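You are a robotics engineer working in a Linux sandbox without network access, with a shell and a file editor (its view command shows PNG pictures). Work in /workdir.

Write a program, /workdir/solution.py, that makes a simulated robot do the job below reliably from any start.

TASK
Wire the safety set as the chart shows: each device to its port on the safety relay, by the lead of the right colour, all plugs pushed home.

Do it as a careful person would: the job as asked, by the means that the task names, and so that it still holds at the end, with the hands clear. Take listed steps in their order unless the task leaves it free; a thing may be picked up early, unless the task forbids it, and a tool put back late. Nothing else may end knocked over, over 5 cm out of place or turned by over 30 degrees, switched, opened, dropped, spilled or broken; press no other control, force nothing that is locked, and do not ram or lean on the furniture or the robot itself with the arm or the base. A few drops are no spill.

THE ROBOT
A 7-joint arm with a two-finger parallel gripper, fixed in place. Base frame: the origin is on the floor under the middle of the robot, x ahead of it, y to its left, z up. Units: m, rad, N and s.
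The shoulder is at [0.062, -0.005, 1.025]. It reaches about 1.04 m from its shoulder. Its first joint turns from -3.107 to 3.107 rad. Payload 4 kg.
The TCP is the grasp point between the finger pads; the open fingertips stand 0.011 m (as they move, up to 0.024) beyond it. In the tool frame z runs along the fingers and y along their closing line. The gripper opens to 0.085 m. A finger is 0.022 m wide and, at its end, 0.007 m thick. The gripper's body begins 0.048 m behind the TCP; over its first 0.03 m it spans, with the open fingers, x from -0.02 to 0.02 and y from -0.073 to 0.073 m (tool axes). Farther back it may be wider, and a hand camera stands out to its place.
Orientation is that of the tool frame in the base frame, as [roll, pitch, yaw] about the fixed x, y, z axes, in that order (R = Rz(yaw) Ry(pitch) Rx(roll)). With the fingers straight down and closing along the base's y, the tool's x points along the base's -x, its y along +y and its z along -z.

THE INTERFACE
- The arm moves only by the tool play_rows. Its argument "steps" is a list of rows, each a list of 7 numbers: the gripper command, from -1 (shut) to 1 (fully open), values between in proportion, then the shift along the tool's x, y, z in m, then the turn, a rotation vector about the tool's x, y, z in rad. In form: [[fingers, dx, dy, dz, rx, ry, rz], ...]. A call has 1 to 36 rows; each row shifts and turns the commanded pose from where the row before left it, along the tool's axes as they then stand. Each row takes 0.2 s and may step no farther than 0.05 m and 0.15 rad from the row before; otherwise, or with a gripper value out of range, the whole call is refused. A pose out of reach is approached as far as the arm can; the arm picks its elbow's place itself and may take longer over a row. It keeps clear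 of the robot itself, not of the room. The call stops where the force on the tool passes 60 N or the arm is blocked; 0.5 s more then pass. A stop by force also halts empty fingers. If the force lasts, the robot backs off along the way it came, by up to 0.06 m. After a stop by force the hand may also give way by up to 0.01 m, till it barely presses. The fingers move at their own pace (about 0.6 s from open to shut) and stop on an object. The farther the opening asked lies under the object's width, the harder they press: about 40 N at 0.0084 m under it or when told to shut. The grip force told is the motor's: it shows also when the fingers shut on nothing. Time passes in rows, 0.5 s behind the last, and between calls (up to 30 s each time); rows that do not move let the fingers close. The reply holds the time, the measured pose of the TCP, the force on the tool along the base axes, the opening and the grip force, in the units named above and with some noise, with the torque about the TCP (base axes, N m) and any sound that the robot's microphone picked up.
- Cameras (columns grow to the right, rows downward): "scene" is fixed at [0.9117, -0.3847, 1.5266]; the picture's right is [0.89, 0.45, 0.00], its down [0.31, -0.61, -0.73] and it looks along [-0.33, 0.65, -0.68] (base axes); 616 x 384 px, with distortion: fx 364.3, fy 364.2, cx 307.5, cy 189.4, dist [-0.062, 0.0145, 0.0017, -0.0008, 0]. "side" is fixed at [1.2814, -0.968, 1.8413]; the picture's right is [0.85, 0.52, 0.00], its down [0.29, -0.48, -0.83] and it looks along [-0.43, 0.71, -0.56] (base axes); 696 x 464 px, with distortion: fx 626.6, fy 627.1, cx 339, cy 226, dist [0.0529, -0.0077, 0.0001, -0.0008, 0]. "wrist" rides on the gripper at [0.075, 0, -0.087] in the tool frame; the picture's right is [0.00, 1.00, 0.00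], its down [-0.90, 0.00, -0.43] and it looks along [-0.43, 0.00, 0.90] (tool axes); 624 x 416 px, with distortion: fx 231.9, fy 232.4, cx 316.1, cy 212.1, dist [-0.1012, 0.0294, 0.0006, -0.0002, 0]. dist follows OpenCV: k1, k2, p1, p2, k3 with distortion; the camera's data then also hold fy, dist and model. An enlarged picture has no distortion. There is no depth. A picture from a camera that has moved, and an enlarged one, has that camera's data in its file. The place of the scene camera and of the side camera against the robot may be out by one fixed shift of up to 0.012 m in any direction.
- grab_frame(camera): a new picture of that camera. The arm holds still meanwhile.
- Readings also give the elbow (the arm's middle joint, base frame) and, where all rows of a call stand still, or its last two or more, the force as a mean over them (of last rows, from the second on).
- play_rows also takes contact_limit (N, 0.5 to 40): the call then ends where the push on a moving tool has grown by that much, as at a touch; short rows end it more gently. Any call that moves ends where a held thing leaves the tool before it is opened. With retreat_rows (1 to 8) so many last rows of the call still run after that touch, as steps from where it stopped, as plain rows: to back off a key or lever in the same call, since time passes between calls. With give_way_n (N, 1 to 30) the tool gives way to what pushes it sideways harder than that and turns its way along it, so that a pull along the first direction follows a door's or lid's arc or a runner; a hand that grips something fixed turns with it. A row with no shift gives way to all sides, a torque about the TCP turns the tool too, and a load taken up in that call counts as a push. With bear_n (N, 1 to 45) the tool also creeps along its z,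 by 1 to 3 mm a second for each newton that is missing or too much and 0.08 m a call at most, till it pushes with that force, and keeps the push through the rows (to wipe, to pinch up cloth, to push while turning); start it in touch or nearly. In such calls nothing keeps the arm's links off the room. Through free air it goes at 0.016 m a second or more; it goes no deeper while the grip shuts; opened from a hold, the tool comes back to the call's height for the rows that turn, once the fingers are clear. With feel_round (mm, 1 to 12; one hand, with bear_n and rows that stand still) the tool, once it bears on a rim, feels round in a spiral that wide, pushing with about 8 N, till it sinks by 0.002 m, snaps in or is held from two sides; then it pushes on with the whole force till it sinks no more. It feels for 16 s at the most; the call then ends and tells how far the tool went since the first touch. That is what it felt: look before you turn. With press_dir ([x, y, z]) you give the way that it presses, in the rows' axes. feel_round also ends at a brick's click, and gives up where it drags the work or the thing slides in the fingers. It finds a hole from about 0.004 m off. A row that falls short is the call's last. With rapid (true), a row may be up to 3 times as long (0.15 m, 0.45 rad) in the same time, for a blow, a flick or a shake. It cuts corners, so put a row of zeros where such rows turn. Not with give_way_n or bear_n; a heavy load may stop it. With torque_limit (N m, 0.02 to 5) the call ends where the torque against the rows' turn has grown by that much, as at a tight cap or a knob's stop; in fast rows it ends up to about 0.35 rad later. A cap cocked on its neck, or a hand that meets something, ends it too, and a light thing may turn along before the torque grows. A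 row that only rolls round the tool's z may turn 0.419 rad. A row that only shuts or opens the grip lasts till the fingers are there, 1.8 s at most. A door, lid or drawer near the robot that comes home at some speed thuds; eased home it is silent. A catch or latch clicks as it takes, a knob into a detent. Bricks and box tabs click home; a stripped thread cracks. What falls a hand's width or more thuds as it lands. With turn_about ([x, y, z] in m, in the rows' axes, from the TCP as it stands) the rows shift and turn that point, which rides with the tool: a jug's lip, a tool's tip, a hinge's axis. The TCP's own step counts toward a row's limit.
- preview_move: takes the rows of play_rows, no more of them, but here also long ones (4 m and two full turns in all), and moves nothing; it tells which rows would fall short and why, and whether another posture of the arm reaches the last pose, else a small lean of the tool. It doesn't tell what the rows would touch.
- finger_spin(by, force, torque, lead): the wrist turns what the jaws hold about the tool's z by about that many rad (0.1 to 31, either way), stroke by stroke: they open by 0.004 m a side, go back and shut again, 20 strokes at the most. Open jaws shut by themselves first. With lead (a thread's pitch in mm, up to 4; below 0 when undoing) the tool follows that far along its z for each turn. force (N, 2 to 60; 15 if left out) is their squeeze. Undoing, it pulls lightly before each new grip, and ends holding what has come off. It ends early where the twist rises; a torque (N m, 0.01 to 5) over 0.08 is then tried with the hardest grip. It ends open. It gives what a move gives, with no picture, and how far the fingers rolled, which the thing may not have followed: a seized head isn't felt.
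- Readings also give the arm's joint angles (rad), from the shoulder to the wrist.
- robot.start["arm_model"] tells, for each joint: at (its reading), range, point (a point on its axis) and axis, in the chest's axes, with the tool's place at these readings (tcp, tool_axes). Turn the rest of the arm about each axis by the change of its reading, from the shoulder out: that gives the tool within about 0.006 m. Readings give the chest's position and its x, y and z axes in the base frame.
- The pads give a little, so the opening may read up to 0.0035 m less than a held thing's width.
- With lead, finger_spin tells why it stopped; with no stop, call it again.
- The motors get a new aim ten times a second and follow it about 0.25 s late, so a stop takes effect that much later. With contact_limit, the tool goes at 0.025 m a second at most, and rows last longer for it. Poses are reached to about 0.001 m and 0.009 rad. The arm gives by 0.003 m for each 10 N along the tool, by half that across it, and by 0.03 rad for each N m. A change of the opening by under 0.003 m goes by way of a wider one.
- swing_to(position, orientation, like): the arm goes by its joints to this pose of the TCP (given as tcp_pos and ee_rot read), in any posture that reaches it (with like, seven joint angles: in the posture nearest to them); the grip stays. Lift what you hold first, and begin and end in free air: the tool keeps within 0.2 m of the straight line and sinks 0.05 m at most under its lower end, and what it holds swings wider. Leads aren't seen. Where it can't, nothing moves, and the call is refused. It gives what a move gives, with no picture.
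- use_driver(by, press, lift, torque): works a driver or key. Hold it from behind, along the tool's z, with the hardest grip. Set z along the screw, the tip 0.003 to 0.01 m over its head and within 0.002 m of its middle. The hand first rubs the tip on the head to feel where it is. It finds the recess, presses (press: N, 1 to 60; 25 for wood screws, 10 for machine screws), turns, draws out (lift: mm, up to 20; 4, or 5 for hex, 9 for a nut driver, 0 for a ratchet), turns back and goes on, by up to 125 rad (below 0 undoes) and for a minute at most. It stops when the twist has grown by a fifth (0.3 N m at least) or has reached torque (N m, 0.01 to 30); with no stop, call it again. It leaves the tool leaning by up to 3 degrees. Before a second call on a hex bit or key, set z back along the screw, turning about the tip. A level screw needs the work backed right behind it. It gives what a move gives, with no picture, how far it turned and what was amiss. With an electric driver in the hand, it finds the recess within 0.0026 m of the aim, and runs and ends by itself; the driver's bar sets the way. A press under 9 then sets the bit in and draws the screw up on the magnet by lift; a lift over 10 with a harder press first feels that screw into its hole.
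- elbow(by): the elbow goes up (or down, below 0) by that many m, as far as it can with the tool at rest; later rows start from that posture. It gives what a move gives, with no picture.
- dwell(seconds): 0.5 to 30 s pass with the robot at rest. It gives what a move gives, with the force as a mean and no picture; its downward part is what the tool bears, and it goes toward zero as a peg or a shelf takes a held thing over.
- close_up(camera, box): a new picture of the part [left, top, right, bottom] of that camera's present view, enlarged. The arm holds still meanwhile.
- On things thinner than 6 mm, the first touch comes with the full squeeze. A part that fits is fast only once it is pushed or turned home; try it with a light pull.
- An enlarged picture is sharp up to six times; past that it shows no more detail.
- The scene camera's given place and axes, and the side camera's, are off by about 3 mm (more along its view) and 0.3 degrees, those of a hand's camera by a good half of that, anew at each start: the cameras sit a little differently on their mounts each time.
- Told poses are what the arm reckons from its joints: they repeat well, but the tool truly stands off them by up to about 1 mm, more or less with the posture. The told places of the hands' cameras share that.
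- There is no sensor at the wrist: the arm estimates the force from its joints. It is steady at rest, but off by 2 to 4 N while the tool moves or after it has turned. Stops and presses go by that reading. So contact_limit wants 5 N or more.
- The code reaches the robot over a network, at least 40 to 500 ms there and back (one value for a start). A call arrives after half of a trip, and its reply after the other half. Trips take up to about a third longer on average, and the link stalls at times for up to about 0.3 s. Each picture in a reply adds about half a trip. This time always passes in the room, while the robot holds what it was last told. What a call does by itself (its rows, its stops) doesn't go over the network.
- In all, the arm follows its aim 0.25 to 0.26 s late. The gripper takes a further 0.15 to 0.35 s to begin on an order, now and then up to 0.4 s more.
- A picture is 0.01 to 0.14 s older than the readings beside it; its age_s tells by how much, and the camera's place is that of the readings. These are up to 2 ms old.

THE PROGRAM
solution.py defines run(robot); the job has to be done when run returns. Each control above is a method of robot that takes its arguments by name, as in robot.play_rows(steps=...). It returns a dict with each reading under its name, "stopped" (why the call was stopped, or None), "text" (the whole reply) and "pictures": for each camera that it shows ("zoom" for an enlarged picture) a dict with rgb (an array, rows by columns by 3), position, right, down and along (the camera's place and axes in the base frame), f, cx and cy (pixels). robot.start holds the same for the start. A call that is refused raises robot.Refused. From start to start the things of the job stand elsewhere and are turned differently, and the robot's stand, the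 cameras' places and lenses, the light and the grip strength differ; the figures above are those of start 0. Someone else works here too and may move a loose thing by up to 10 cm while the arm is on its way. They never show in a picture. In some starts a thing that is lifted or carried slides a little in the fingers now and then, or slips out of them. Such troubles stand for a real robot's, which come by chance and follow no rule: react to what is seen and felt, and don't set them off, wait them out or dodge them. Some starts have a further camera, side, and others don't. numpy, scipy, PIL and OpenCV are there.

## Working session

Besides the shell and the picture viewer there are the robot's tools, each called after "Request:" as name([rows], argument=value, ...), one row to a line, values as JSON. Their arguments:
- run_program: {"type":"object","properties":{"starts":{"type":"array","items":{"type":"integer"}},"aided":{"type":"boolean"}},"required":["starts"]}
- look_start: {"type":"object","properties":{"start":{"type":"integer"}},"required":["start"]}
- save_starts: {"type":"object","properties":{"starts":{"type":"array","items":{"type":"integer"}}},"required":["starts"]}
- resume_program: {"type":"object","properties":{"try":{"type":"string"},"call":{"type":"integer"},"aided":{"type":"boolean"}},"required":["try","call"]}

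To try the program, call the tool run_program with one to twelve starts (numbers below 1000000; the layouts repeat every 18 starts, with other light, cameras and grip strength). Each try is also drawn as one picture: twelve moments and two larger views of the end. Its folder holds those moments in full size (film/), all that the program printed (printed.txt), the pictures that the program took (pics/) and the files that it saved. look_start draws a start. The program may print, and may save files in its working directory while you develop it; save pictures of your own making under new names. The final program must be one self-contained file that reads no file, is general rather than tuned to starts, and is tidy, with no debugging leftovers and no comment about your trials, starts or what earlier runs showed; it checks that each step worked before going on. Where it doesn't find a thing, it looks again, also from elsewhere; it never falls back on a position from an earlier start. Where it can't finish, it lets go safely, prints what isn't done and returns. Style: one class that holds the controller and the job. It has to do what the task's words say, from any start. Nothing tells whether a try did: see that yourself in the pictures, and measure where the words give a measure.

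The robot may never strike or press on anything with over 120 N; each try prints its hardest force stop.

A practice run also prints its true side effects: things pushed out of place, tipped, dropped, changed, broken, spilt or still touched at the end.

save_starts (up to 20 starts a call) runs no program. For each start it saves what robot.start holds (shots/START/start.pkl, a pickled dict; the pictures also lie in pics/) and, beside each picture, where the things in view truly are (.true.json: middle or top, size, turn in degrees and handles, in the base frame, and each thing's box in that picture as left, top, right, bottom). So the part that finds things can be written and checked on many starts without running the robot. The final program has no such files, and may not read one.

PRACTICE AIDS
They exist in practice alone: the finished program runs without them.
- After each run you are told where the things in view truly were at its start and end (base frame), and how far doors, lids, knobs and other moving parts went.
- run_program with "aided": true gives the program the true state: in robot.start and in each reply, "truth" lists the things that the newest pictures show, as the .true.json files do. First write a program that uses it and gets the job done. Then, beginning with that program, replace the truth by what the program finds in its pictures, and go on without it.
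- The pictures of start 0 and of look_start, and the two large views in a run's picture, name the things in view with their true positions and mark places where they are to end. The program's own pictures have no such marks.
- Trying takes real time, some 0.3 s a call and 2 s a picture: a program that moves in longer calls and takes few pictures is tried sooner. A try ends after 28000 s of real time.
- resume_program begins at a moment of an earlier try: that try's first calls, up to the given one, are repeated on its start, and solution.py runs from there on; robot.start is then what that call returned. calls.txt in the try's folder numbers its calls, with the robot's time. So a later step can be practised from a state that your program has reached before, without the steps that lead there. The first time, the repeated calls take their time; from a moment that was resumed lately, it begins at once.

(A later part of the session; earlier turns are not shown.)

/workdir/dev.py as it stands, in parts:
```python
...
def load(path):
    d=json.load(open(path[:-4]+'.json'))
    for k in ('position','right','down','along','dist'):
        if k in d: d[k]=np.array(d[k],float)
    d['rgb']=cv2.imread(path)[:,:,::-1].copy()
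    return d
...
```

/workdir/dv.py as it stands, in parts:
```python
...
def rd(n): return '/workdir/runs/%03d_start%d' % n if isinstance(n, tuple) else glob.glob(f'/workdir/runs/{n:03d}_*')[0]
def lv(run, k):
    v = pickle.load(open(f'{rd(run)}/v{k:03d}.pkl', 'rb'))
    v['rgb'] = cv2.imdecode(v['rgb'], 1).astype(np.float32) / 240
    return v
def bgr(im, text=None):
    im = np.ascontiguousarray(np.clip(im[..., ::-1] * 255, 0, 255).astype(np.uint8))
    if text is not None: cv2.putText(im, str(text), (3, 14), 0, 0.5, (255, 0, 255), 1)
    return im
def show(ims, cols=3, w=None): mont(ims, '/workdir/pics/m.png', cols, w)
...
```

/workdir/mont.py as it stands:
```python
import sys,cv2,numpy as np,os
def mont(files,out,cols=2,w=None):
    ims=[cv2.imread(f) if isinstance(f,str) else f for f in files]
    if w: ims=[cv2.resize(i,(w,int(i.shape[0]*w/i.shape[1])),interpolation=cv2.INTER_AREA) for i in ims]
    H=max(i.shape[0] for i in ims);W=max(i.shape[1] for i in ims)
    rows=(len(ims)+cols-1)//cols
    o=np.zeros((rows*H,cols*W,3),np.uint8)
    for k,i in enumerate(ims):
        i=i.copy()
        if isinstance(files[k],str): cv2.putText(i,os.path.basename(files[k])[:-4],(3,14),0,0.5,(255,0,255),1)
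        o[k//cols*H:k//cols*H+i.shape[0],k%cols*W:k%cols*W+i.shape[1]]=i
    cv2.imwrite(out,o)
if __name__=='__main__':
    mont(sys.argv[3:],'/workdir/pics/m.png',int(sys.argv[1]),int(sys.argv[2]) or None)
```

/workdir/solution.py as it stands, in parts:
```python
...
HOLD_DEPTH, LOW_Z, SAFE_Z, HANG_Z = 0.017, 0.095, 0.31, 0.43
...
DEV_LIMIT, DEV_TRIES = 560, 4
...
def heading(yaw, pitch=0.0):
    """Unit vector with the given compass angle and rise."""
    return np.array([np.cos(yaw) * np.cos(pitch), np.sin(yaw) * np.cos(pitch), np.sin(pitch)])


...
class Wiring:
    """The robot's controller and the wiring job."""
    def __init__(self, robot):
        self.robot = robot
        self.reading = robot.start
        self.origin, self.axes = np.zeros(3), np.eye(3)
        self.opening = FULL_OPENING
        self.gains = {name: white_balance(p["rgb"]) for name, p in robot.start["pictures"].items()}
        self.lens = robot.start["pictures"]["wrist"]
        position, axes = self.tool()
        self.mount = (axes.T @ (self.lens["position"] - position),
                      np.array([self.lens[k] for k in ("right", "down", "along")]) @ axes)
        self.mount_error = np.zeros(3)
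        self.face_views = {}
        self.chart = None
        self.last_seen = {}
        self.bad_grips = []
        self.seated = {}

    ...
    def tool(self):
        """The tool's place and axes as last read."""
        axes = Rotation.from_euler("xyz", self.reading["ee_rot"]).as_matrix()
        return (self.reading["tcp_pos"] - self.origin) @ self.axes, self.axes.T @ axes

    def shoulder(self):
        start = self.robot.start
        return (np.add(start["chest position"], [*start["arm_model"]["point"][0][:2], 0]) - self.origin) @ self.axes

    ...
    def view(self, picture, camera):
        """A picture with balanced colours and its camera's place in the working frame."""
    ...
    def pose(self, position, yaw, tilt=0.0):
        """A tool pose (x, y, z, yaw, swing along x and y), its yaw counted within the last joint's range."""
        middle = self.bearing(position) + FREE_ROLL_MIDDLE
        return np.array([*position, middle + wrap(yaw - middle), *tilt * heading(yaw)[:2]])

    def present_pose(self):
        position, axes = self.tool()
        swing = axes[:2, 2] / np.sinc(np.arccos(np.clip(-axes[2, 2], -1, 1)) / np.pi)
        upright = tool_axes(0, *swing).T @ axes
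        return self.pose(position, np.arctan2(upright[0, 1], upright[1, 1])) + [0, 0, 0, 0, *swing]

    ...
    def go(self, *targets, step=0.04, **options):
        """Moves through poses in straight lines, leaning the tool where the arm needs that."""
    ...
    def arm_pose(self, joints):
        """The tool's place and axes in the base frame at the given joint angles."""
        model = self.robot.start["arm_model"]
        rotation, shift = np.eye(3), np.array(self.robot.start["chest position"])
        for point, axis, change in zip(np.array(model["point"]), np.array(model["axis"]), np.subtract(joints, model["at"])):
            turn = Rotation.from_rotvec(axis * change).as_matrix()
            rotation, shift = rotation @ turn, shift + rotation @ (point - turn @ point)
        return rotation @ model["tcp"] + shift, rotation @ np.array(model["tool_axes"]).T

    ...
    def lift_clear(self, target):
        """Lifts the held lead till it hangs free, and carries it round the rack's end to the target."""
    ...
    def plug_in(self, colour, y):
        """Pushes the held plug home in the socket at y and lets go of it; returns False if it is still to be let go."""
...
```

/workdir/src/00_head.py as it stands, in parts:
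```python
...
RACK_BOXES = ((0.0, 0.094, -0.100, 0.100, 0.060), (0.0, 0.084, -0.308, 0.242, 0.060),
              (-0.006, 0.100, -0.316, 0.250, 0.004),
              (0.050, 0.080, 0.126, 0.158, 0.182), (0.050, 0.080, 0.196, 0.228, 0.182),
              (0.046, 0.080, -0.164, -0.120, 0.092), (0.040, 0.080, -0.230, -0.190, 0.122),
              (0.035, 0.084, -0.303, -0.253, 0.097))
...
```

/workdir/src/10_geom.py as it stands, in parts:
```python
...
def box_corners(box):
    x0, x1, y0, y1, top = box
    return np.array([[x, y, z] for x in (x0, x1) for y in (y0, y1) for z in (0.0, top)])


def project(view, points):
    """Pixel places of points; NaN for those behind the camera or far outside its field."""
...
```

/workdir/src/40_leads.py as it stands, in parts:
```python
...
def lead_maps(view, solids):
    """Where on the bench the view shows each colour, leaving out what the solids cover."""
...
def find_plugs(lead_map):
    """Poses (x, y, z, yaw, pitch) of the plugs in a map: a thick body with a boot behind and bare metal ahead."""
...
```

View /workdir/pics/m.png

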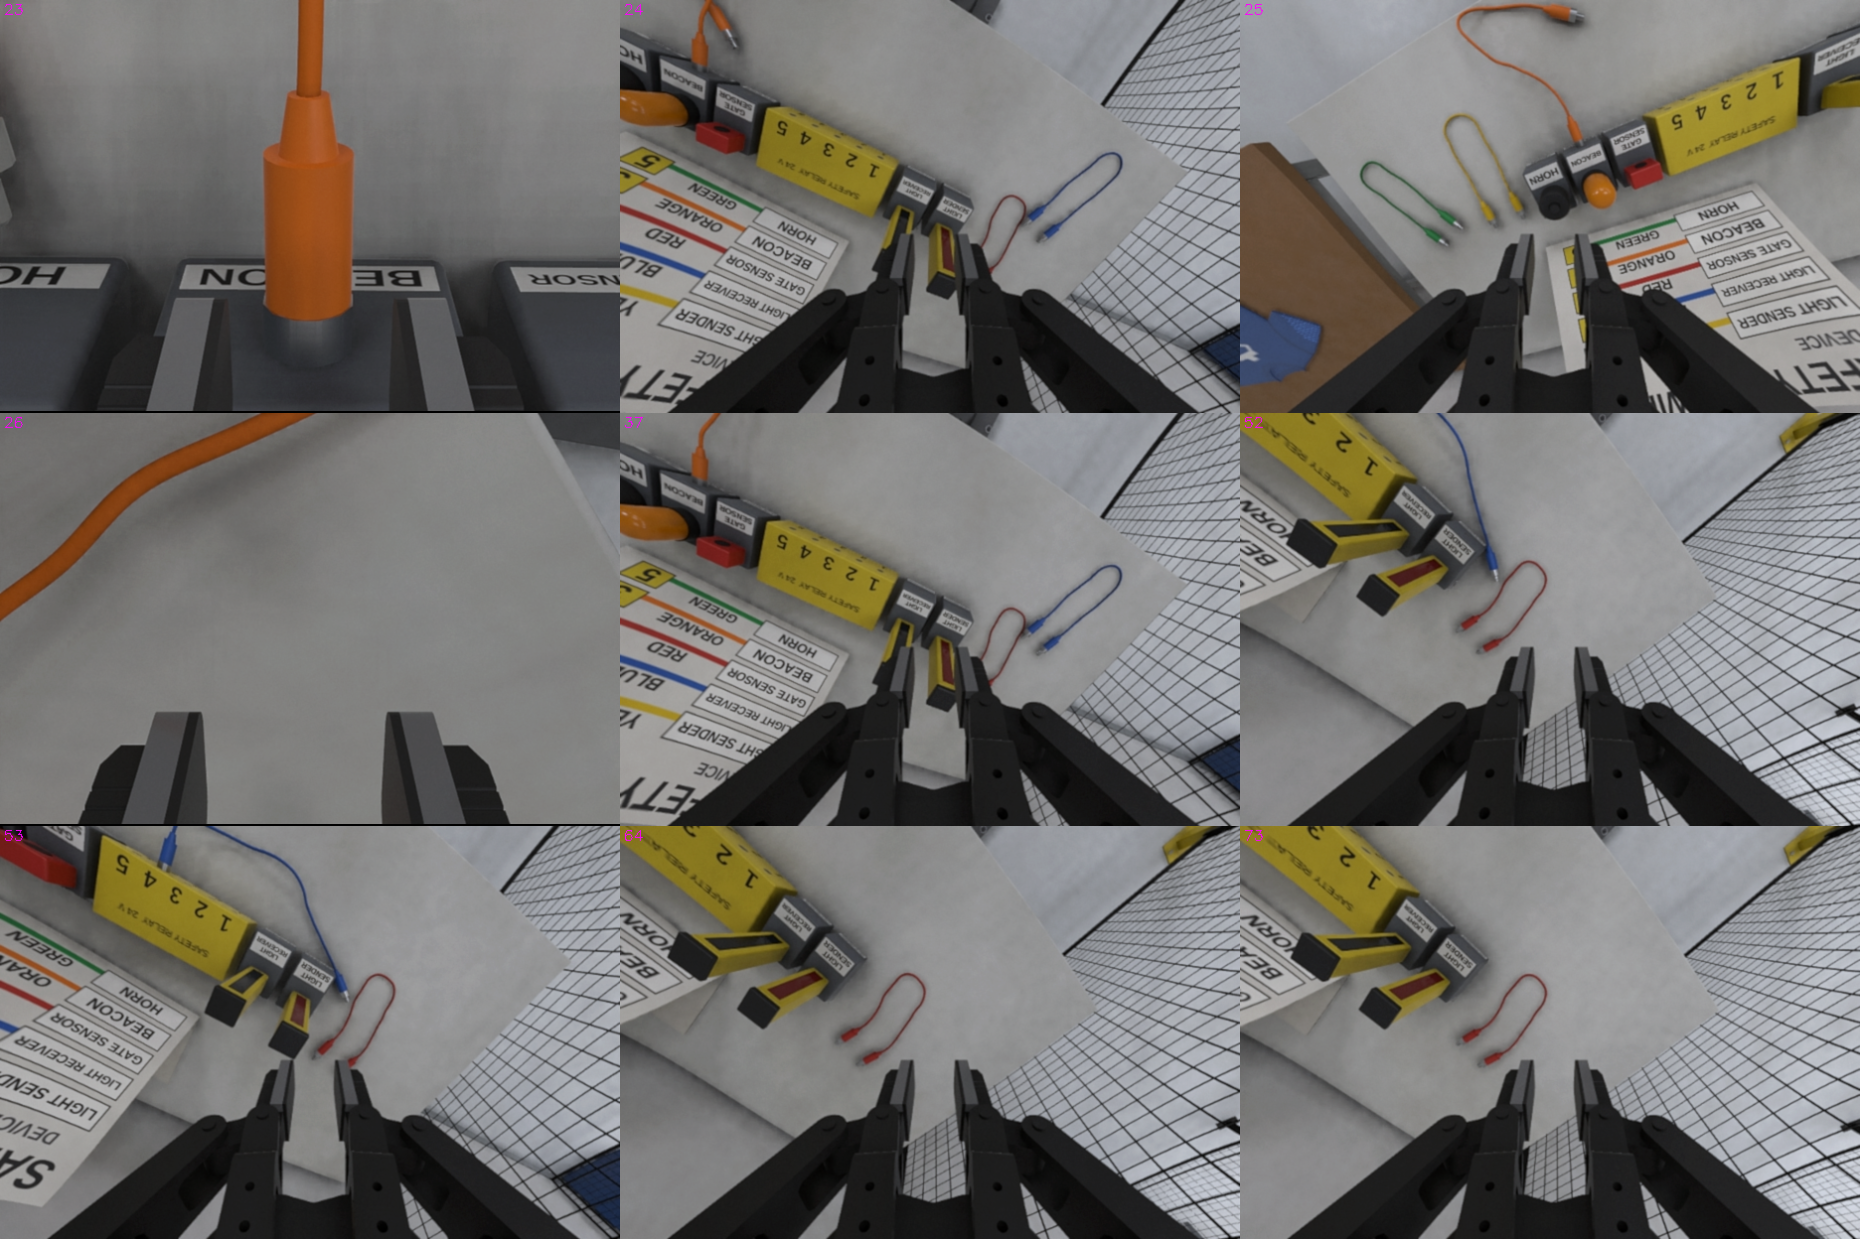

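```bash
cd /workdir && for s in 3 8 14 16 17; do echo == $s; grep -v '^  \.' runs/016_start$s/log.txt | grep -v -E '^(\[\[|rack|touch|chart|reach|  inspect|  held)' | sed -E 's/ +/ /g; s/(pick [a-z]+ \[[^]]*\]).*/\1/' | cut -c1-90 | tr '\n' '|'; echo; done
```

```text
== 3
frame [0.4495 0.3988 0.7392] 45.013074655697814 [-0.5571 -0.0062 0.2855] dumps 15|first orange [-0.11 0.11] -0.21|pick orange [-0.0652 0.1429 0.0078 1.5684 0. ]| fit 21 [-0.0645 0.1394 0.008 1.5957 0.0168] 1.0| push orange -0.21 short -0.4 True|second orange 0.0|pick orange [-0.1278 0.1011 0.0078 1.2584 0. ]| fit 26 [-0.1276 0.099 0.0085 1.2879 0.0187] 1.0| push orange 0.0 short -0.1 True|first blue [-0.11 0.284] -0.036|pick blue [-0.0732 0.4518 0.0021 -2.7785 0. ]|forward [-0.11 0.16]|first blue [-0.11 0.284] -0.036|pick blue [-0.1917 0.0347 0.0078 2.0584 0. ]| fit 34 [-0.1903 0.035 0.0081 2.0486 0.0215] 1.0| push blue -0.036 short -0.7 True|second blue 0.142|pick blue [-0.2305 0.2295 0.0078 -1.5416 0. ]| not there [-0.2308 0.243 0.0078 1.8884 0. ]|second blue 0.142|pick blue [-0.2305 0.2295 0.0078 -1.5416 0. ]| not there [-0.2304 0.243 0.0078 1.8284 0. ]|first red [-0.11 0.178] -0.142|pick red [ 0.1054 0.3306 0.0021 -2.984 0. ]|forward [-0.11 0.22]|first red [-0.11 0.178] -0.142|pick red [-0.2213 0.1544 0.0078 2.8884 0. ]| fit 53 [-0.2226 0.155 0.0083 2.8767 0.0277] 1.0| push red -0.142 short -0.6 True|second red 0.072|first red [-0.11 0.178] -0.142| push red -0.142 short -0.2 True|second red 0.072|pick red [-0.0662 0.1313 0.0078 0.9484 0. ]| fit 69 [-0.0671 0.1295 0.0083 0.9551 -0.0018] 1.0| push red 0.072 short -0.5 True|first yellow [-0.11 0.356] 0.036|pick yellow [-0.0356 -0.3376 0.0078 0.0284 0. ]| fit 74 [-0.0355 -0.3374 0.0075 0.0322 0.0179] 1.0|
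== 8
frame [0.4504 0.3269 0.7396] 45.064411134347694 [-0.5071 0.0456 0.2851] dumps 15|first orange [-0.11 -0.32] 0.0|pick orange [-0.0832 0.1877 0.0078 1.5684 0. ]| fit 21 [-0.0824 0.1841 0.0077 1.5853 0.0124] 1.0| push orange 0.0 short -0.6 True|second orange -0.21|pick orange [-0.1305 -0.3092 0.0078 -1.3416 0. ]| fit 25 [-0.1295 -0.3098 0.0079 -1.3524 0.0227] 1.0| push orange -0.21 short -0.2 True|first blue [-0.11 0.284] -0.036|pick blue [0.0698 0.4077 0.0021 3.0021 0. ]|forward [-0.11 -0.38]|first blue [-0.11 0.284] -0.036|pick blue [-0.1737 -0.2423 0.0078 -1.9116 0. ]| fit 33 [-0.1724 -0.2429 0.0077 -1.8993 0.0173] 1.0| push blue -0.036 short -0.9 True|second blue 0.142|first blue [-0.11 0.284] -0.036| push blue -0.036 short -1.0 True|second blue 0.142|pick blue [-0.1184 0.2393 0.0078 1.5184 0. ]| fit 50 [-0.1173 0.2384 0.008 1.5048 0.018 ] 1.0| push blue 0.142 short -0.6 True|first red [-0.13 0.178] -0.142|pick red [0.0777 0.2886 0.0021 1.0441 0. ]|forward [-0.11 -0.38]|first red [-0.13 0.178] -0.142|pick red [-0.1959 -0.2534 0.0078 1.7984 0. ]| fit 58 [-0.1949 -0.2543 0.0078 1.7698 0.0226] 1.0| push red -0.142 short -0.4 True|second red 0.072|pick red [-0.1566 0.0924 0.0078 0.7484 0. ]| fit 63 [-0.1553 0.091 0.0076 0.7109 0.0227] 1.0| missed|second red 0.072|pick red [-0.1586 0.094 0.0078 0.7684 0. ]| fit 65 [-0.1579 0.0917 0.0076 0.7211 0.0202] 1.0| missed|first yellow [-0.11 0.356] 0.036|pick yellow [ 0.0289 -0.4189 0.0021 -2.542 0. ]|forward [-0.11 -0.38]|first yellow [-0.11 0.356] 0.036|pick yellow [-0.1818 -0.2801 0.0078 -2.2016 0. ]| fit 71 [-0.1801 -0.2801 0.0077 -2.1829 0.0195] 1.0|
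== 14
frame [0.414 0.363 0.7401] 44.99460383079923 [-0.507 -0.0069 0.2847] dumps 15|first orange [-0.11 0.11] -0.21|pick orange [-0.0776 -0.1577 0.0078 -1.3116 0. ]| fit 21 [-0.0773 -0.1519 0.0079 -1.356 0.0176] 1.0| push orange -0.21 short -0.5 True|second orange 0.0|pick orange [-0.1189 0.103 0.0078 1.3984 0. ]| not there [-0.1005 0.1185 0.0078 1.6584 0. ]|second orange 0.0|pick orange [-0.0993 0.1151 0.0078 1.6284 0. ]| fit 28 [-0.0996 0.1137 0.0079 1.6165 0.0139] 1.0| push orange 0.0 short -0.1 True|first blue [-0.13 0.284] -0.036|pick blue [-0.0907 0.4561 0.0021 2.6348 0. ]|forward [-0.11 -0.28]|first blue [-0.13 0.284] -0.036|pick blue [-0.1339 -0.2658 0.0078 -1.8816 0. ]| fit 36 [-0.1321 -0.2634 0.0081 -1.8863 0.0073] 1.0| push blue -0.036 short -0.5 True|second blue 0.142|pick blue [-0.2234 0.2362 0.0078 2.4584 0. ]| fit 41 [-0.2249 0.2352 0.0078 2.4918 0.0182] 1.0| push blue 0.142 short -0.6 True|first red [-0.12 0.178] -0.142|pick red [-0.0458 0.3764 0.0078 1.4284 0. ]| fit 46 [-0.0468 0.3755 0.0083 1.4266 0.0133] 1.0| push red -0.142 short -0.9 True|second red 0.072|pick red [-0.1306 0.1699 0.0078 1.4884 0. ]| fit 51 [-0.131 0.168 0.0081 1.4801 0.0121] 0.9876543209876543| push red 0.072 short -0.5 True|first yellow [-0.11 0.356] 0.036|pick yellow [ 0.0514 -0.4014 0.0078 0.1184 0. ]| fit 56 [ 0.0491 -0.4003 0.0081 0.1155 0.0271] 1.0| push yellow 0.036 short -0.4 True|second yellow 0.212|first yellow [-0.11 0.356] 0.036|
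== 16
frame [0.4504 0.3263 0.7396] 45.10165273968755 [-0.5067 0.0465 0.2852] dumps 15|first orange [-0.11 0.11] -0.21|pick orange [-0.1452 -0.2032 0.0078 -1.8816 0. ]| fit 21 [-0.1435 -0.1983 0.0078 -1.8436 0.0176] 1.0| push orange -0.21 short -0.0 True|second orange 0.0|pick orange [-0.1167 0.097 0.0078 1.3984 0. ]| fit 26 [-0.1159 0.0957 0.0082 1.4046 0.011 ] 1.0| push orange 0.0 short 0.4 True|first blue [-0.08 -0.178] 0.142|pick blue [0.061 0.414 0.0078 0.4584 0. ]| fit 31 [0.0579 0.4143 0.0077 0.4505 0.0236] 1.0| push blue 0.142 short -0.6 True|second blue -0.036|pick blue [-0.106 -0.0533 0.0078 2.6884 0. ]| fit 36 [-0.1052 -0.0519 0.0076 2.6774 0.0178] 1.0| push blue -0.036 short 3.3 False| push blue -0.036 short 2.6 False| push blue -0.036 short 2.9 False|second blue -0.036|pick blue [-0.0966 -0.0607 0.0078 -0.7716 0. ]| fit 41 [-0.0955 -0.0585 0.0099 -0.8255 -0.0898] 0.9629629629629629| push blue -0.036 short 0.2 True|first red [-0.12 0.178] -0.142|pick red [-0.0425 0.273 0.0078 0.0284 0. ]| fit 46 [-0.044 0.2748 0.008 0.0184 0.0194] 1.0| push red -0.142 short 0.3 True|second red 0.072|first red [-0.12 0.178] -0.142| push red -0.142 short 0.1 True|second red 0.072|first red [-0.12 0.178] -0.142|
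== 17
frame [ 0.5003 -0.0369 0.7398] -0.008076729677841942 [-0.4402 0.0367 0.2848] dumps 15|first orange [-0.11 -0.32] 0.0|pick orange [-0.169 -0.1832 0.0078 -1.8816 0. ]| fit 21 [-0.1677 -0.1801 0.0074 -1.8657 0.0221] 1.0| push orange 0.0 short -0.0 True|second orange -0.21|first orange [-0.11 -0.32] 0.0| push orange 0.0 short -0.7 True|second orange -0.21|first orange [-0.11 -0.32] 0.0| push orange 0.0 short -0.5 True|second orange -0.21|first orange [-0.11 -0.32] 0.0| push orange 0.0 short -0.3 True|first blue [-0.11 0.284] -0.036|pick blue [ 0.048 0.424 0.0021 -2.7906 0. ]|forward [-0.11 -0.44]|first blue [-0.11 0.284] -0.036|pick blue [-0.1708 -0.3097 0.0078 -1.8816 0. ]| fit 60 [-0.1695 -0.3096 0.0078 -1.8597 0.022 ] 1.0| push blue -0.036 short -0.5 True|second blue 0.142|first blue [-0.11 0.284] -0.036| push blue -0.036 short -0.5 True|second blue 0.142|pick blue [-0.1547 0.2185 0.0078 1.6284 0. ]| fit 74 [-0.1555 0.2202 0.0077 1.6269 0.0249] 1.0| push blue 0.142 short -0.6 True|first red [-0.14 0.178] -0.142|pick red [ 0.1848 0.2975 0.0078 -0.0016 0. ]| fit 79 [ 0.1814 0.2986 0.0077 -0.0106 0.0203] 1.0|
```

```bash
cd /workdir && head -c 2500 dev.py; echo; ls runs/016_start1 | grep -v '^v0' ; ls runs/016_start1/film; sed -n 40,75p runs/016_start1/calls.txt | cut -c1-150; ls runs
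```

```text
import numpy as np, json, cv2, glob, pickle
def load(path):
    d=json.load(open(path[:-4]+'.json'))
    for k in ('position','right','down','along','dist'):
        if k in d: d[k]=np.array(d[k],float)
    d['rgb']=cv2.imread(path)[:,:,::-1].copy()
    return d
def ray(d,u,v):
    x=(u-d['cx'])/d['f']; y=(v-d['cy'])/d.get('fy',d['f'])
    if 'dist' in d:
        x,y=cv2.undistortPoints(np.array([[[x,y]]],float),np.eye(3),np.array(d['dist']))[0,0]
    r=x*d['right']+y*d['down']+d['along']; return r/np.linalg.norm(r)
def tri(obs):
    A=np.zeros((3,3));b=np.zeros(3)
    for d,u,v in obs:
        r=ray(d,u,v);M=np.eye(3)-np.outer(r,r);A+=M;b+=M@d['position']
    p=np.linalg.solve(A,b)
    return p,[round(1000*np.linalg.norm(np.cross(p-d['position'],ray(d,u,v))),2) for d,u,v in obs]
def onz(d,u,v,z):
    r=ray(d,u,v); return d['position']+r*(z-d['position'][2])/r[2]
def onplane(d,u,v,p,n):
    r=ray(d,u,v); return d['position']+r*((p-d['position'])@n)/(r@n)

calls.txt
film
film.png
log.txt
pics
printed.txt
solution.py
00_0s.png
01_30s.png
02_53s.png
03_78s.png
04_102s.png
05_135s.png
06_191s.png
07_248s.png
08_311s.png
09_388s.png
10_480s.png
11_564s.png
40 84.8 s preview_move
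41 85.2 s preview_move
42 85.4 s preview_move
43 87.0 s play_rows
44 87.3 s grab_frame
45 89.6 s play_rows
46 89.9 s grab_frame
47 96.4 s play_rows
48 96.7 s close_up
49 98.4 s play_rows
50 100.2 s play_rows
51 102.1 s play_rows
52 104.3 s play_rows
53 110.5 s play_rows
54 118.5 s play_rows
55 120.1 s play_rows
56 120.4 s close_up
57 121.8 s play_rows
58 123.0 s play_rows
59 126.2 s play_rows
60 128.7 s play_rows
61 130.5 s play_rows
62 130.8 s close_up
63 135.4 s play_rows
64 135.7 s grab_frame
65 139.6 s play_rows
66 139.9 s grab_frame
67 145.5 s play_rows
68 145.8 s close_up
69 151.3 s play_rows
70 151.6 s grab_frame
71 157.2 s play_rows
72 157.6 s grab_frame
73 163.9 s play_rows
74 164.2 s grab_frame
75 168.8 s play_rows
002_start1
003_start1
004_start1
005_start1
006_start1
007_start1
008_start1
009_start1
010_start1
011_start0
012_start12
012_start14
012_start15
012_start17
012_start3
012_start8
013_start1
014_start1
015_start1
015_start14
015_start15
015_start17
015_start3
015_start8
016_start1
016_start14
016_start16
016_start17
016_start3
016_start8
```

```bash
cd /workdir && ls shots | head -30 && sed -i 's/start = self.robot.start$/start = self.start/; s/self\.robot\.start\[/self.start[/g; s/        self.reading = robot.start/        self.start = self.reading = robot.start/' src/6*.py && grep -n "robot.start" src/*.py; cat build.sh
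cat > src/90_dev.py <<'E'

    dumps = 0
    def dump(self, view, tag=''):
        import pickle
        self.dumps += 1
        v = dict(view, rgb=np.clip(view['rgb'] * 240, 0, 255).astype(np.uint8), origin=self.origin, frame=self.axes, shoulder=self.shoulder(), t=self.reading['t'], seated=dict(self.seated), chart=self.chart)
        v['rgb'] = cv2.imencode('.png', v['rgb'])[1]
        pickle.dump(v, open(f'v{self.dumps:03d}.pkl', 'wb'))

    def trace(self, aim=None):
        import pickle
        L = self.reading
        if L['t'] > DEV_LIMIT: raise KeyboardInterrupt('dev limit')
        p, R = self.tool()
        extra = [l[:170] for l in L['text'].split('\n') if l.split(':')[0] not in ('t', 'truth', 'tcp_pos', 'ee_rot', 'force', 'ft_torque', 'finger_gap', 'grip_force', 'joint angles', 'elbow', 'chest position', 'chest axes', "joints allow a turn about the tool's z of", 'mean force')]
        self.log('  .', self.dumps, L['t'], np.round(p, 4), 'err', None if aim is None else np.round(1000 * (p - aim), 1), 'ang', np.round(self.present_pose()[3:], 3), 'F', np.round(np.array(L['force']) @ self.axes, 1), 'gap', L['finger_gap'], 'J', np.round(L['joint angles'], 1), *extra)
        with open('states.pkl', 'ab') as f:
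            pickle.dump((L['t'], {k: v for k, v in self.__dict__.items() if k not in ('robot', 'start', 'lens', 'reading', 'face_views', 'front', 'maps')}), f)
        if not hasattr(self, 'saved'):
            self.saved = True
            pickle.dump(dict(self.start), open('start.pkl', 'wb'))

    def log(self, *a):
        np.set_printoptions(precision=4, suppress=True, linewidth=250)
        with open('log.txt', 'a') as f: print(*a, file=f)

    def watch(self, colour, camera='scene', tag=''):
        reply = self.robot.grab_frame(camera=camera)
        self.view(reply['pictures'][camera], camera)
        T = reply.get('truth') or []
        T = T['things'] if isinstance(T, dict) else T
        self.log('W', self.dumps, self.reading['t'], tag, np.round(self.tool()[0], 3), *[np.round((np.array(t['centre']) - self.origin) @ self.axes, 3) for t in T if t['name'] == colour + ' plug'])

E
cat > mkexp.py <<'E'
# python3 mkexp.py RUN START CALL exp.py : builds solution.py that resumes at that call with the saved state
import sys, pickle, base64, subprocess, os, re, numpy as np, zlib
subprocess.run('./build.sh')
run, start, call, exp = int(sys.argv[1]), int(sys.argv[2]), int(sys.argv[3]), sys.argv[4]
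d = 'runs/%03d_start%d' % (run, start)
t = [float(l.split()[1]) for l in open(d + '/calls.txt') if l.split()[0] == str(call)][0]
if os.path.exists(d + '/states.pkl'):
    f = open(d + '/states.pkl', 'rb'); S = []
    try:
        while True: S.append(pickle.load(f))
    except EOFError: pass
    state = min(S, key=lambda s: abs(s[0] - t))[1]
    st = pickle.load(open(d + '/start.pkl', 'rb'))
else:
    st = pickle.load(open(f'shots/{start}/start.pkl', 'rb'))
    v = pickle.load(open(d + '/v020.pkl', 'rb')); L = open(d + '/log.txt').read()
    nums = lambda s: np.array(s.split(), float)
    state = dict(origin=v['origin'], axes=v['frame'], mount_error=nums(re.findall(r'mount \[([^]]*)\]', L)[-1]) / 1000,
                 chart=nums(re.findall(r'chart \[[^]]*\] \S+ \[([^]]*)\]', L)[-1]), opening=0.0)
state['dumps'] = 0
st = {k: v for k, v in st.items() if k != 'truth'}
blob = base64.b64encode(zlib.compress(pickle.dumps((st, state)))).decode()
s = open('solution.py').read()
s += f'''

def run(robot):
    import pickle, base64, zlib
    st, state = pickle.loads(zlib.decompress(base64.b64decode("{blob}")))
    class R: start = st
    w = Wiring(R)
    w.robot, w.reading = robot, robot.start
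    w.__dict__.update(state)
    try: experiment(w)
    except KeyboardInterrupt: print('dev limit')

''' + open(exp).read()
open('solution.py', 'w').write(s)
print('resume at', t)
E
cat > e1.py <<'E'
def experiment(w):
    c, y, landing = 'orange', -0.21, np.array([-0.11, 0.11])
    end = w.pose([-0.06, y, LOW_Z], 0.0)
    toward = np.arctan2(*(end[:2] - landing)[::-1])
    start = landing + 0.035 * heading(toward)[:2]
    touch = w.pose([*start, 0.39], toward)
    w.lift_clear(w.pose([*start, HANG_Z], toward))
    for _ in range(3): w.watch(c, tag='hang')
    mid = w.pose((touch[:3] + end[:3]) / 2, toward)
    for p in [touch, (touch + mid) / 2, mid, (mid + end) / 2, end]:
        w.go(p, step=0.02); w.watch(c, tag='lay')
    for _ in range(3):
        w.reading = w.robot.dwell(seconds=1.5); w.watch(c, tag='held')
    w.plug_in(c, y)
    w.watch(c, tag='in')
    for _ in range(8):
        w.reading = w.robot.dwell(seconds=2); w.watch(c, tag='free')
E
python3 mkexp.py 16 1 51 e1.py
```

```text
0
1
10
11
12
13
14
15
16
17
2
3
4
5
6
7
8
9
src/60_class.py:6:        self.start = self.reading = robot.start
src/60_class.py:9:        self.gains = {name: white_balance(p["rgb"]) for name, p in robot.start["pictures"].items()}
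src/60_class.py:10:        self.lens = robot.start["pictures"]["wrist"]
#!/bin/bash
# dev build; "final" strips the DEV lines
cd /workdir
if [ "$1" = final ]; then cat $(ls src/*.py | grep -v _dev) | grep -v '# DEV' > solution.py; else cat src/*.py > solution.py; fi
python3 -m py_compile solution.py
resume at 102.1
```

Request:
resume_program(try="016_start1", call=51, aided=true)

```text
start 1: the program ran to its end; ended at 174 s after 46 calls; force stops 0; side effects: none; picture: runs/017_start1/film.png
truly, at the start (base frame, m): yellow lead middle [0.418, -0.279, 0.743]; yellow plug middle [0.531, -0.274, 0.748], turned -102.0 degrees; yellow plug middle [0.519, -0.328, 0.748], turned -102.0 degrees; blue lead middle [0.38, 0.488, 0.743]; blue plug middle [0.493, 0.484, 0.748], turned -106.0 degrees; blue plug middle [0.478, 0.431, 0.748], turned -106.0 degrees; red lead middle [0.531, 0.398, 0.743]; red plug middle [0.644, 0.425, 0.748], turned -103.0 degrees; red plug middle [0.631, 0.371, 0.748], turned -103.0 degrees; orange lead middle [0.388, 0.097, 0.743]; orange plug middle [0.397, 0.293, 0.748], turned 172.0 degrees; orange plug middle [0.382, -0.098, 0.748], turned 3.0 degrees; green lead middle [0.445, -0.492, 0.743]; green plug middle [0.535, -0.423, 0.748], turned -67.0 degrees; green plug middle [0.557, -0.474, 0.748], turned -67.0 degrees
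truly, at the end (base frame, m): yellow lead middle [0.418, -0.279, 0.743]; yellow plug middle [0.531, -0.274, 0.748], turned -102.0 degrees; yellow plug middle [0.519, -0.328, 0.748], turned -102.0 degrees; blue lead middle [0.38, 0.488, 0.743]; blue plug middle [0.493, 0.484, 0.748], turned -106.0 degrees; blue plug middle [0.478, 0.431, 0.748], turned -106.0 degrees; red lead middle [0.531, 0.398, 0.743]; red plug middle [0.644, 0.425, 0.748], turned -103.0 degrees; red plug middle [0.631, 0.371, 0.748], turned -103.0 degrees; orange lead middle [0.372, -0.024, 0.75]; orange plug middle [0.35, 0.163, 0.748], turned -8.0 degrees; orange plug middle [0.483, -0.147, 0.778], turned 89.0 degrees; green lead middle [0.445, -0.492, 0.743]; green plug middle [0.535, -0.423, 0.748], turned -67.0 degrees; green plug middle [0.557, -0.474, 0.748], turned -67.0 degrees; wiring chart middle [0.777, -0.079, 0.873], turned -94.0 degrees
```

```bash
cd /workdir && grep -v '^  \.' runs/017_start1/log.txt | cut -c1-150; cat > t13.py <<'E'
from dv import *
run=eval(sys.argv[1]); ims=[]
for k in sys.argv[2:]:
    v=lv(run,int(k)); P=project(v,np.array([[x,y,z] for x in(-0.26,0.05) for y in(-0.35,0.35) for z in(0,0.3)]))
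    lo,hi=np.clip(P.min(0),0,None).astype(int),P.max(0).astype(int)
    ims.append(bgr(cv2.resize(v['rgb'][lo[1]:hi[1],lo[0]:hi[0]],None,fx=1.5,fy=1.5),k))
show(ims,4,460)
E
python3 t13.py 17 1 4 5 6 7 8 11 15
```

```text
W 1 110.5 hang [-0.106  0.075  0.43 ] [-0.096  0.152  0.064] [-0.106  0.07   0.413]
W 2 110.5 hang [-0.106  0.075  0.43 ] [-0.116  0.159  0.065] [-0.106  0.07   0.413]
W 3 110.5 hang [-0.106  0.075  0.43 ] [-0.139  0.11   0.063] [-0.106  0.07   0.413]
W 4 113.4 lay [-0.105  0.075  0.39 ] [-0.15   0.106  0.029] [-0.104  0.07   0.373]
W 5 116.1 lay [-0.094  0.004  0.316] [-0.136  0.105  0.013] [-0.093 -0.001  0.299]
W 6 118.7 lay [-0.083 -0.067  0.243] [-0.144  0.109  0.008] [-0.082 -0.072  0.226]
W 7 122.3 lay [-0.071 -0.139  0.168] [-0.142  0.186  0.008] [-0.066 -0.142  0.151]
W 8 126.0 lay [-0.06  -0.21   0.095] [-0.149  0.098  0.008] [-0.053 -0.209  0.078]
W 9 128.8 held [-0.06  -0.21   0.095] [-0.149  0.098  0.008] [-0.053 -0.209  0.078]
W 10 131.5 held [-0.06  -0.21   0.095] [-0.149  0.098  0.008] [-0.053 -0.209  0.078]
W 11 134.2 held [-0.06  -0.21   0.095] [-0.149  0.098  0.008] [-0.053 -0.209  0.078]
  held 12 [ 0.9 -0.3  0.1 -1.6 58.3] 1.0 socket [ 0.  -0.3 -0. ]
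  push orange -0.21 short -0.4 True
  inspect 13 orange -0.21 [  0.4  -0.1   0.2  -0.7 -23.6] 1.0
W 14 146.5 in [-0.017 -0.21   0.095] [-0.151  0.101  0.008] [-0.017 -0.209  0.038]
W 15 150.3 free [-0.017 -0.21   0.095] [-0.151  0.101  0.008] [-0.017 -0.209  0.038]
W 16 153.5 free [-0.017 -0.21   0.095] [-0.151  0.101  0.008] [-0.017 -0.209  0.038]
W 17 156.8 free [-0.017 -0.21   0.095] [-0.151  0.101  0.008] [-0.017 -0.209  0.038]
W 18 160.0 free [-0.017 -0.21   0.095] [-0.151  0.101  0.008] [-0.017 -0.209  0.038]
W 19 163.3 free [-0.017 -0.21   0.095] [-0.151  0.101  0.008] [-0.017 -0.209  0.038]
W 20 166.5 free [-0.017 -0.21   0.095] [-0.151  0.101  0.008] [-0.017 -0.209  0.038]
W 21 169.8 free [-0.017 -0.21   0.095] [-0.151  0.101  0.008] [-0.017 -0.209  0.038]
W 22 173.2 free [-0.017 -0.21   0.095] [-0.151  0.101  0.008] [-0.017 -0.209  0.038]
```

View /workdir/pics/m.png

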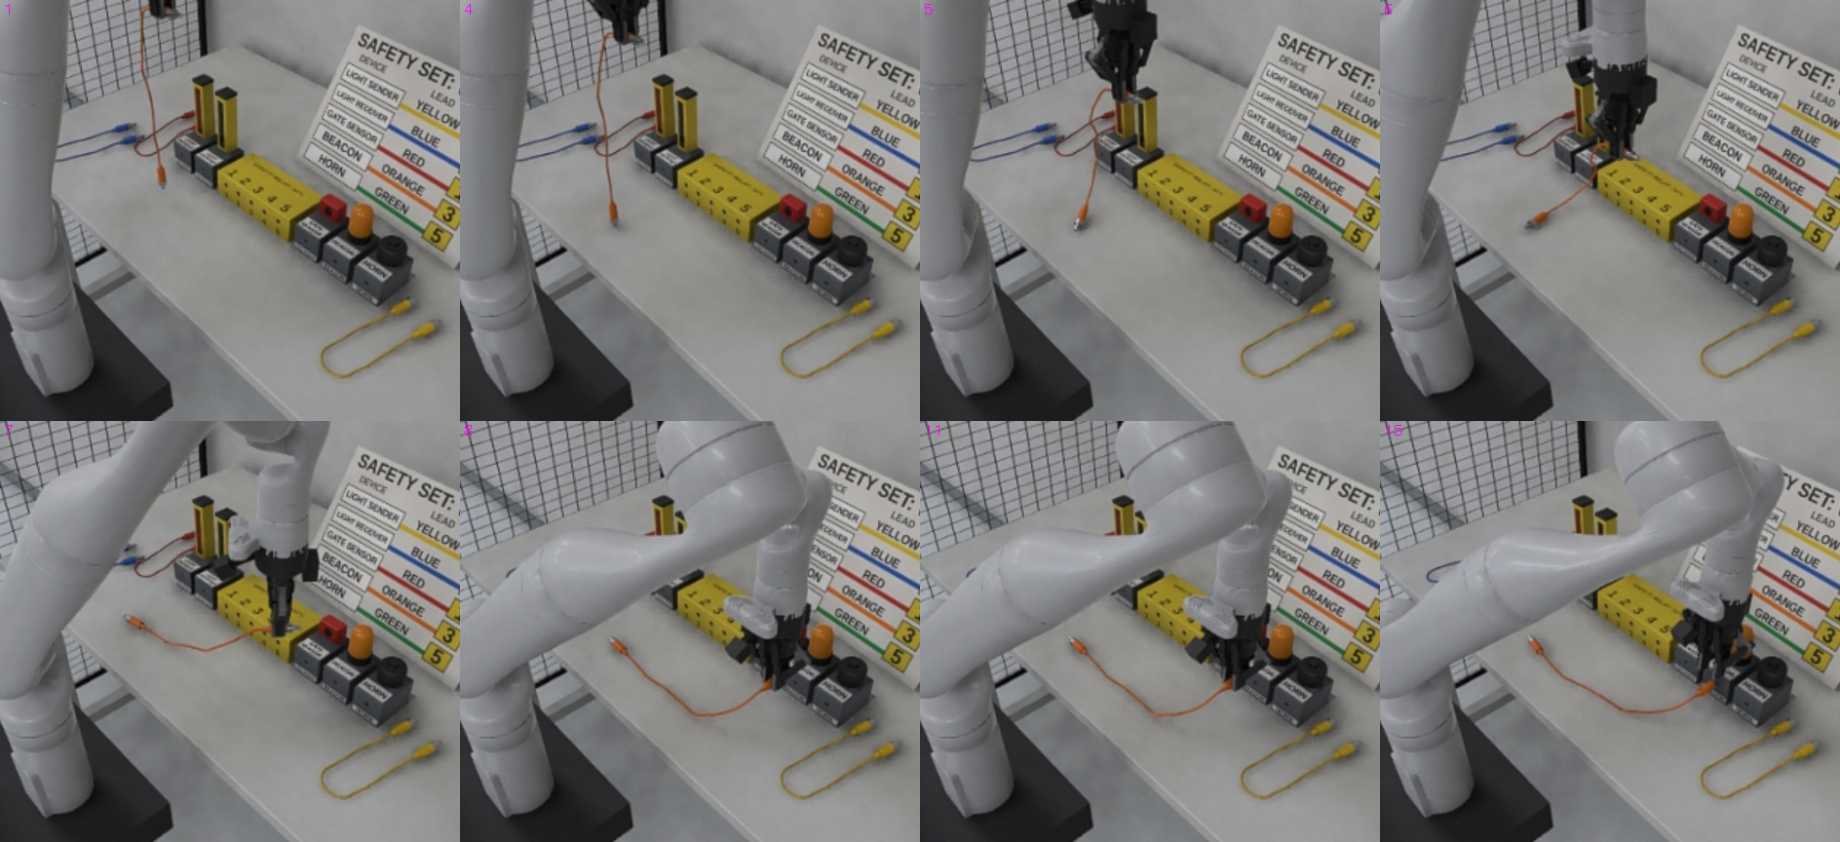

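```bash
cd /workdir && ./build.sh && cat > t14.py <<'E'
from dv import *
import re
run=eval(sys.argv[1]); cols=sys.argv[2:]
T={}
for l in open(rd(run)+'/log.txt'):
    if l.startswith('  . '): T[int(l.split()[1])+1]=float(l.split()[2])
solids=[box_corners(b) for b in RACK_BOXES]
for k in range(16,200):
    try: v=lv(run,k)
    except FileNotFoundError: break
    if 'dist' not in v: continue
    maps=lead_maps(v,solids)
    out=[f"{c[0]}:"+' '.join(f"({p[0]:.3f},{p[1]:.3f},{p[3]:.1f})" for p in sorted(find_plugs(maps[c]),key=lambda p:p[1]) if p[0]<0.2 or abs(p[1]+0.05)>0.33) for c in cols]
    if any(len(o)>2 for o in out): print(k,T.get(k),*[o for o in out if len(o)>2])
E
python3 t14.py "(16,17)" green yellow orange
```

```text
17 68.9 g:(0.093,-0.546,-0.6) (0.124,-0.499,-0.5) y:(0.155,-0.403,-0.2) (0.168,-0.348,-0.2)
18 72.8 g:(0.097,-0.553,-0.6) (0.127,-0.505,-0.7) y:(0.160,-0.409,-0.2) (0.173,-0.353,-0.5) o:(-0.169,-0.184,-1.9) (-0.055,0.186,1.3)
19 75.1 g:(0.098,-0.553,-0.7) (0.128,-0.505,-0.7) y:(0.158,-0.409,-0.3) (0.163,-0.349,2.7) o:(-0.169,-0.183,-1.9) (-0.055,0.186,1.3)
20 77.0 g:(0.098,-0.553,-0.6) (0.128,-0.505,-0.7) y:(0.160,-0.409,-0.2) (0.160,-0.347,2.8) o:(-0.169,-0.183,-1.9) (-0.055,0.187,1.3)
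24 124.3 g:(0.094,-0.547,-0.6) y:(0.156,-0.404,-0.3) (0.169,-0.350,-0.3)
26 136.3 g:(0.093,-0.546,-0.5) (0.123,-0.499,-0.5) y:(0.155,-0.402,-0.3) (0.168,-0.349,-0.2)
27 140.2 g:(0.098,-0.553,-0.6) (0.126,-0.505,-0.7) (0.109,-0.488,2.2) y:(0.159,-0.410,-0.3) (0.163,-0.348,2.6) o:(-0.026,-0.001,-0.0)
29 148.1 g:(0.093,-0.547,-0.6) (0.123,-0.500,-0.6) (0.110,-0.488,2.2) y:(0.153,-0.404,-0.3) (0.167,-0.350,-0.3)
30 151.2 g:(0.124,-0.502,-0.7) (0.111,-0.489,2.1) y:(0.153,-0.406,-0.4) (0.166,-0.350,-0.3)
33 192.6 g:(0.179,-0.597,-0.6) (0.160,-0.583,2.3)
35 204.7 g:(0.229,-0.631,-0.6)
36 208.6 g:(0.244,-0.642,-0.7) o:(-0.026,-0.001,-0.0)
38 216.4 g:(0.252,-0.646,-0.5) (0.298,-0.597,-0.5) y:(0.250,-0.397,-0.3)
39 219.6 g:(0.253,-0.644,-0.4) (0.315,-0.612,-0.6)
42 261.4 g:(0.253,-0.646,-0.5) (0.236,-0.640,2.9) o:(-0.050,-0.298,-0.8)
44 273.9 g:(0.245,-0.643,-0.6) o:(-0.051,-0.297,-0.8)
45 276.4 g:(0.316,-0.609,-0.6) o:(-0.051,-0.298,-0.8)
46 280.3 g:(0.251,-0.645,-0.5) (0.317,-0.614,-0.8) o:(-0.047,-0.302,-0.8) (-0.026,-0.001,0.0)
47 283.3 o:(-0.049,-0.300,-0.8) (-0.025,0.014,-0.0)
49 292.1 g:(0.251,-0.645,-0.5) (0.301,-0.599,-0.6) y:(0.251,-0.396,-0.2) o:(-0.051,-0.299,-0.8)
50 294.6 g:(0.316,-0.609,-0.6) o:(-0.050,-0.298,-0.8)
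51 298.6 g:(0.252,-0.643,-0.4) (0.314,-0.612,-0.6) o:(-0.046,-0.305,-1.1)
52 302.2 g:(0.315,-0.608,-0.6) o:(-0.050,-0.298,-0.8)
55 343.8 g:(0.252,-0.644,-0.4) (0.317,-0.613,-0.7) y:(0.265,-0.402,-0.1) o:(-0.115,-0.316,-1.3) (-0.026,-0.001,-0.0)
58 386.3 g:(0.251,-0.645,-0.5) (0.318,-0.608,-0.3) o:(-0.114,-0.317,-1.3) (-0.026,-0.001,-0.0)
59 389.9 g:(0.252,-0.646,-0.5) o:(-0.117,-0.310,-1.3)
63 433.4 o:(-0.025,-0.024,-0.0)
64 436.1 o:(-0.025,-0.013,-0.0)
66 445.9 g:(0.246,-0.643,-0.6) o:(-0.115,-0.309,-1.3)
67 449.8 g:(0.251,-0.645,-0.5) o:(-0.113,-0.315,-1.3) (-0.026,-0.001,-0.0)
69 457.9 g:(0.251,-0.645,-0.5) (0.296,-0.596,-0.6) y:(0.248,-0.395,-0.2) o:(-0.113,-0.316,-1.4)
70 461.0 g:(0.253,-0.644,-0.4) (0.316,-0.612,-0.6)
73 503.9 o:(-0.023,-0.024,-0.0)
77 537.1 g:(0.251,-0.645,-0.5) (0.321,-0.616,-0.6) o:(-0.113,-0.315,-1.3) (-0.026,-0.001,-0.0)
```

View /workdir/runs/016_start17/film.png

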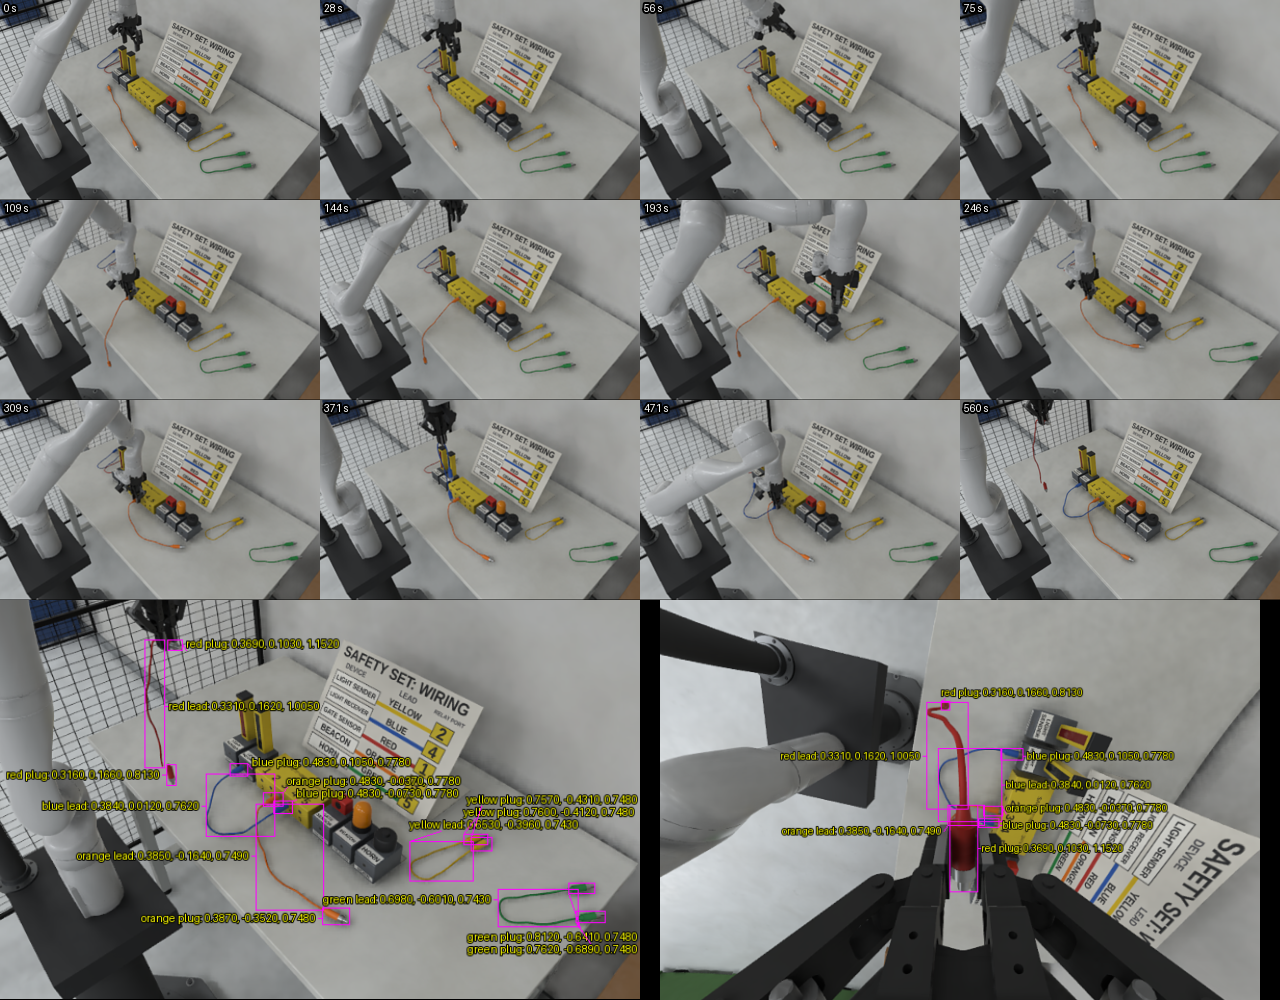

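```bash
cd /workdir && cat > e1.py <<'E'
def experiment(w):
    c = 'orange'
    for _ in range(4): w.watch(c, tag='laid')
    for _ in range(12):
        w.reading = w.robot.dwell(seconds=1.0); w.watch(c, tag='held')
E
python3 mkexp.py 16 1 54 e1.py
```

```text
resume at 118.5
```

Request:
resume_program(try="016_start1", call=54, aided=true)

```text
start 1: the program ran to its end; ended at 147 s after 28 calls; force stops 0; side effects: ss orange lead b is still touched; picture: runs/018_start1/film.png
truly, at the start (base frame, m): yellow lead middle [0.418, -0.279, 0.743]; yellow plug middle [0.531, -0.274, 0.748], turned -102.0 degrees; yellow plug middle [0.519, -0.328, 0.748], turned -102.0 degrees; blue lead middle [0.38, 0.488, 0.743]; blue plug middle [0.493, 0.484, 0.748], turned -106.0 degrees; blue plug middle [0.478, 0.431, 0.748], turned -106.0 degrees; red lead middle [0.531, 0.398, 0.743]; red plug middle [0.644, 0.425, 0.748], turned -103.0 degrees; red plug middle [0.631, 0.371, 0.748], turned -103.0 degrees; orange lead middle [0.388, 0.097, 0.743]; orange plug middle [0.397, 0.293, 0.748], turned 172.0 degrees; orange plug middle [0.382, -0.098, 0.748], turned 3.0 degrees; green lead middle [0.445, -0.492, 0.743]; green plug middle [0.535, -0.423, 0.748], turned -67.0 degrees; green plug middle [0.557, -0.474, 0.748], turned -67.0 degrees
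truly, at the end (base frame, m): yellow lead middle [0.418, -0.279, 0.743]; yellow plug middle [0.531, -0.274, 0.748], turned -102.0 degrees; yellow plug middle [0.519, -0.328, 0.748], turned -102.0 degrees; blue lead middle [0.38, 0.488, 0.743]; blue plug middle [0.493, 0.484, 0.748], turned -106.0 degrees; blue plug middle [0.478, 0.431, 0.748], turned -106.0 degrees; red lead middle [0.531, 0.398, 0.743]; red plug middle [0.644, 0.425, 0.748], turned -103.0 degrees; red plug middle [0.631, 0.371, 0.748], turned -103.0 degrees; orange lead middle [0.294, -0.142, 0.728]; orange plug middle [0.243, -0.139, 0.559], turned -2.0 degrees; orange plug middle [0.446, -0.146, 0.818], turned 95.0 degrees; green lead middle [0.445, -0.492, 0.743]; green plug middle [0.535, -0.423, 0.748], turned -67.0 degrees; green plug middle [0.557, -0.474, 0.748], turned -67.0 degrees; wiring chart middle [0.777, -0.079, 0.873], turned -94.0 degrees
```

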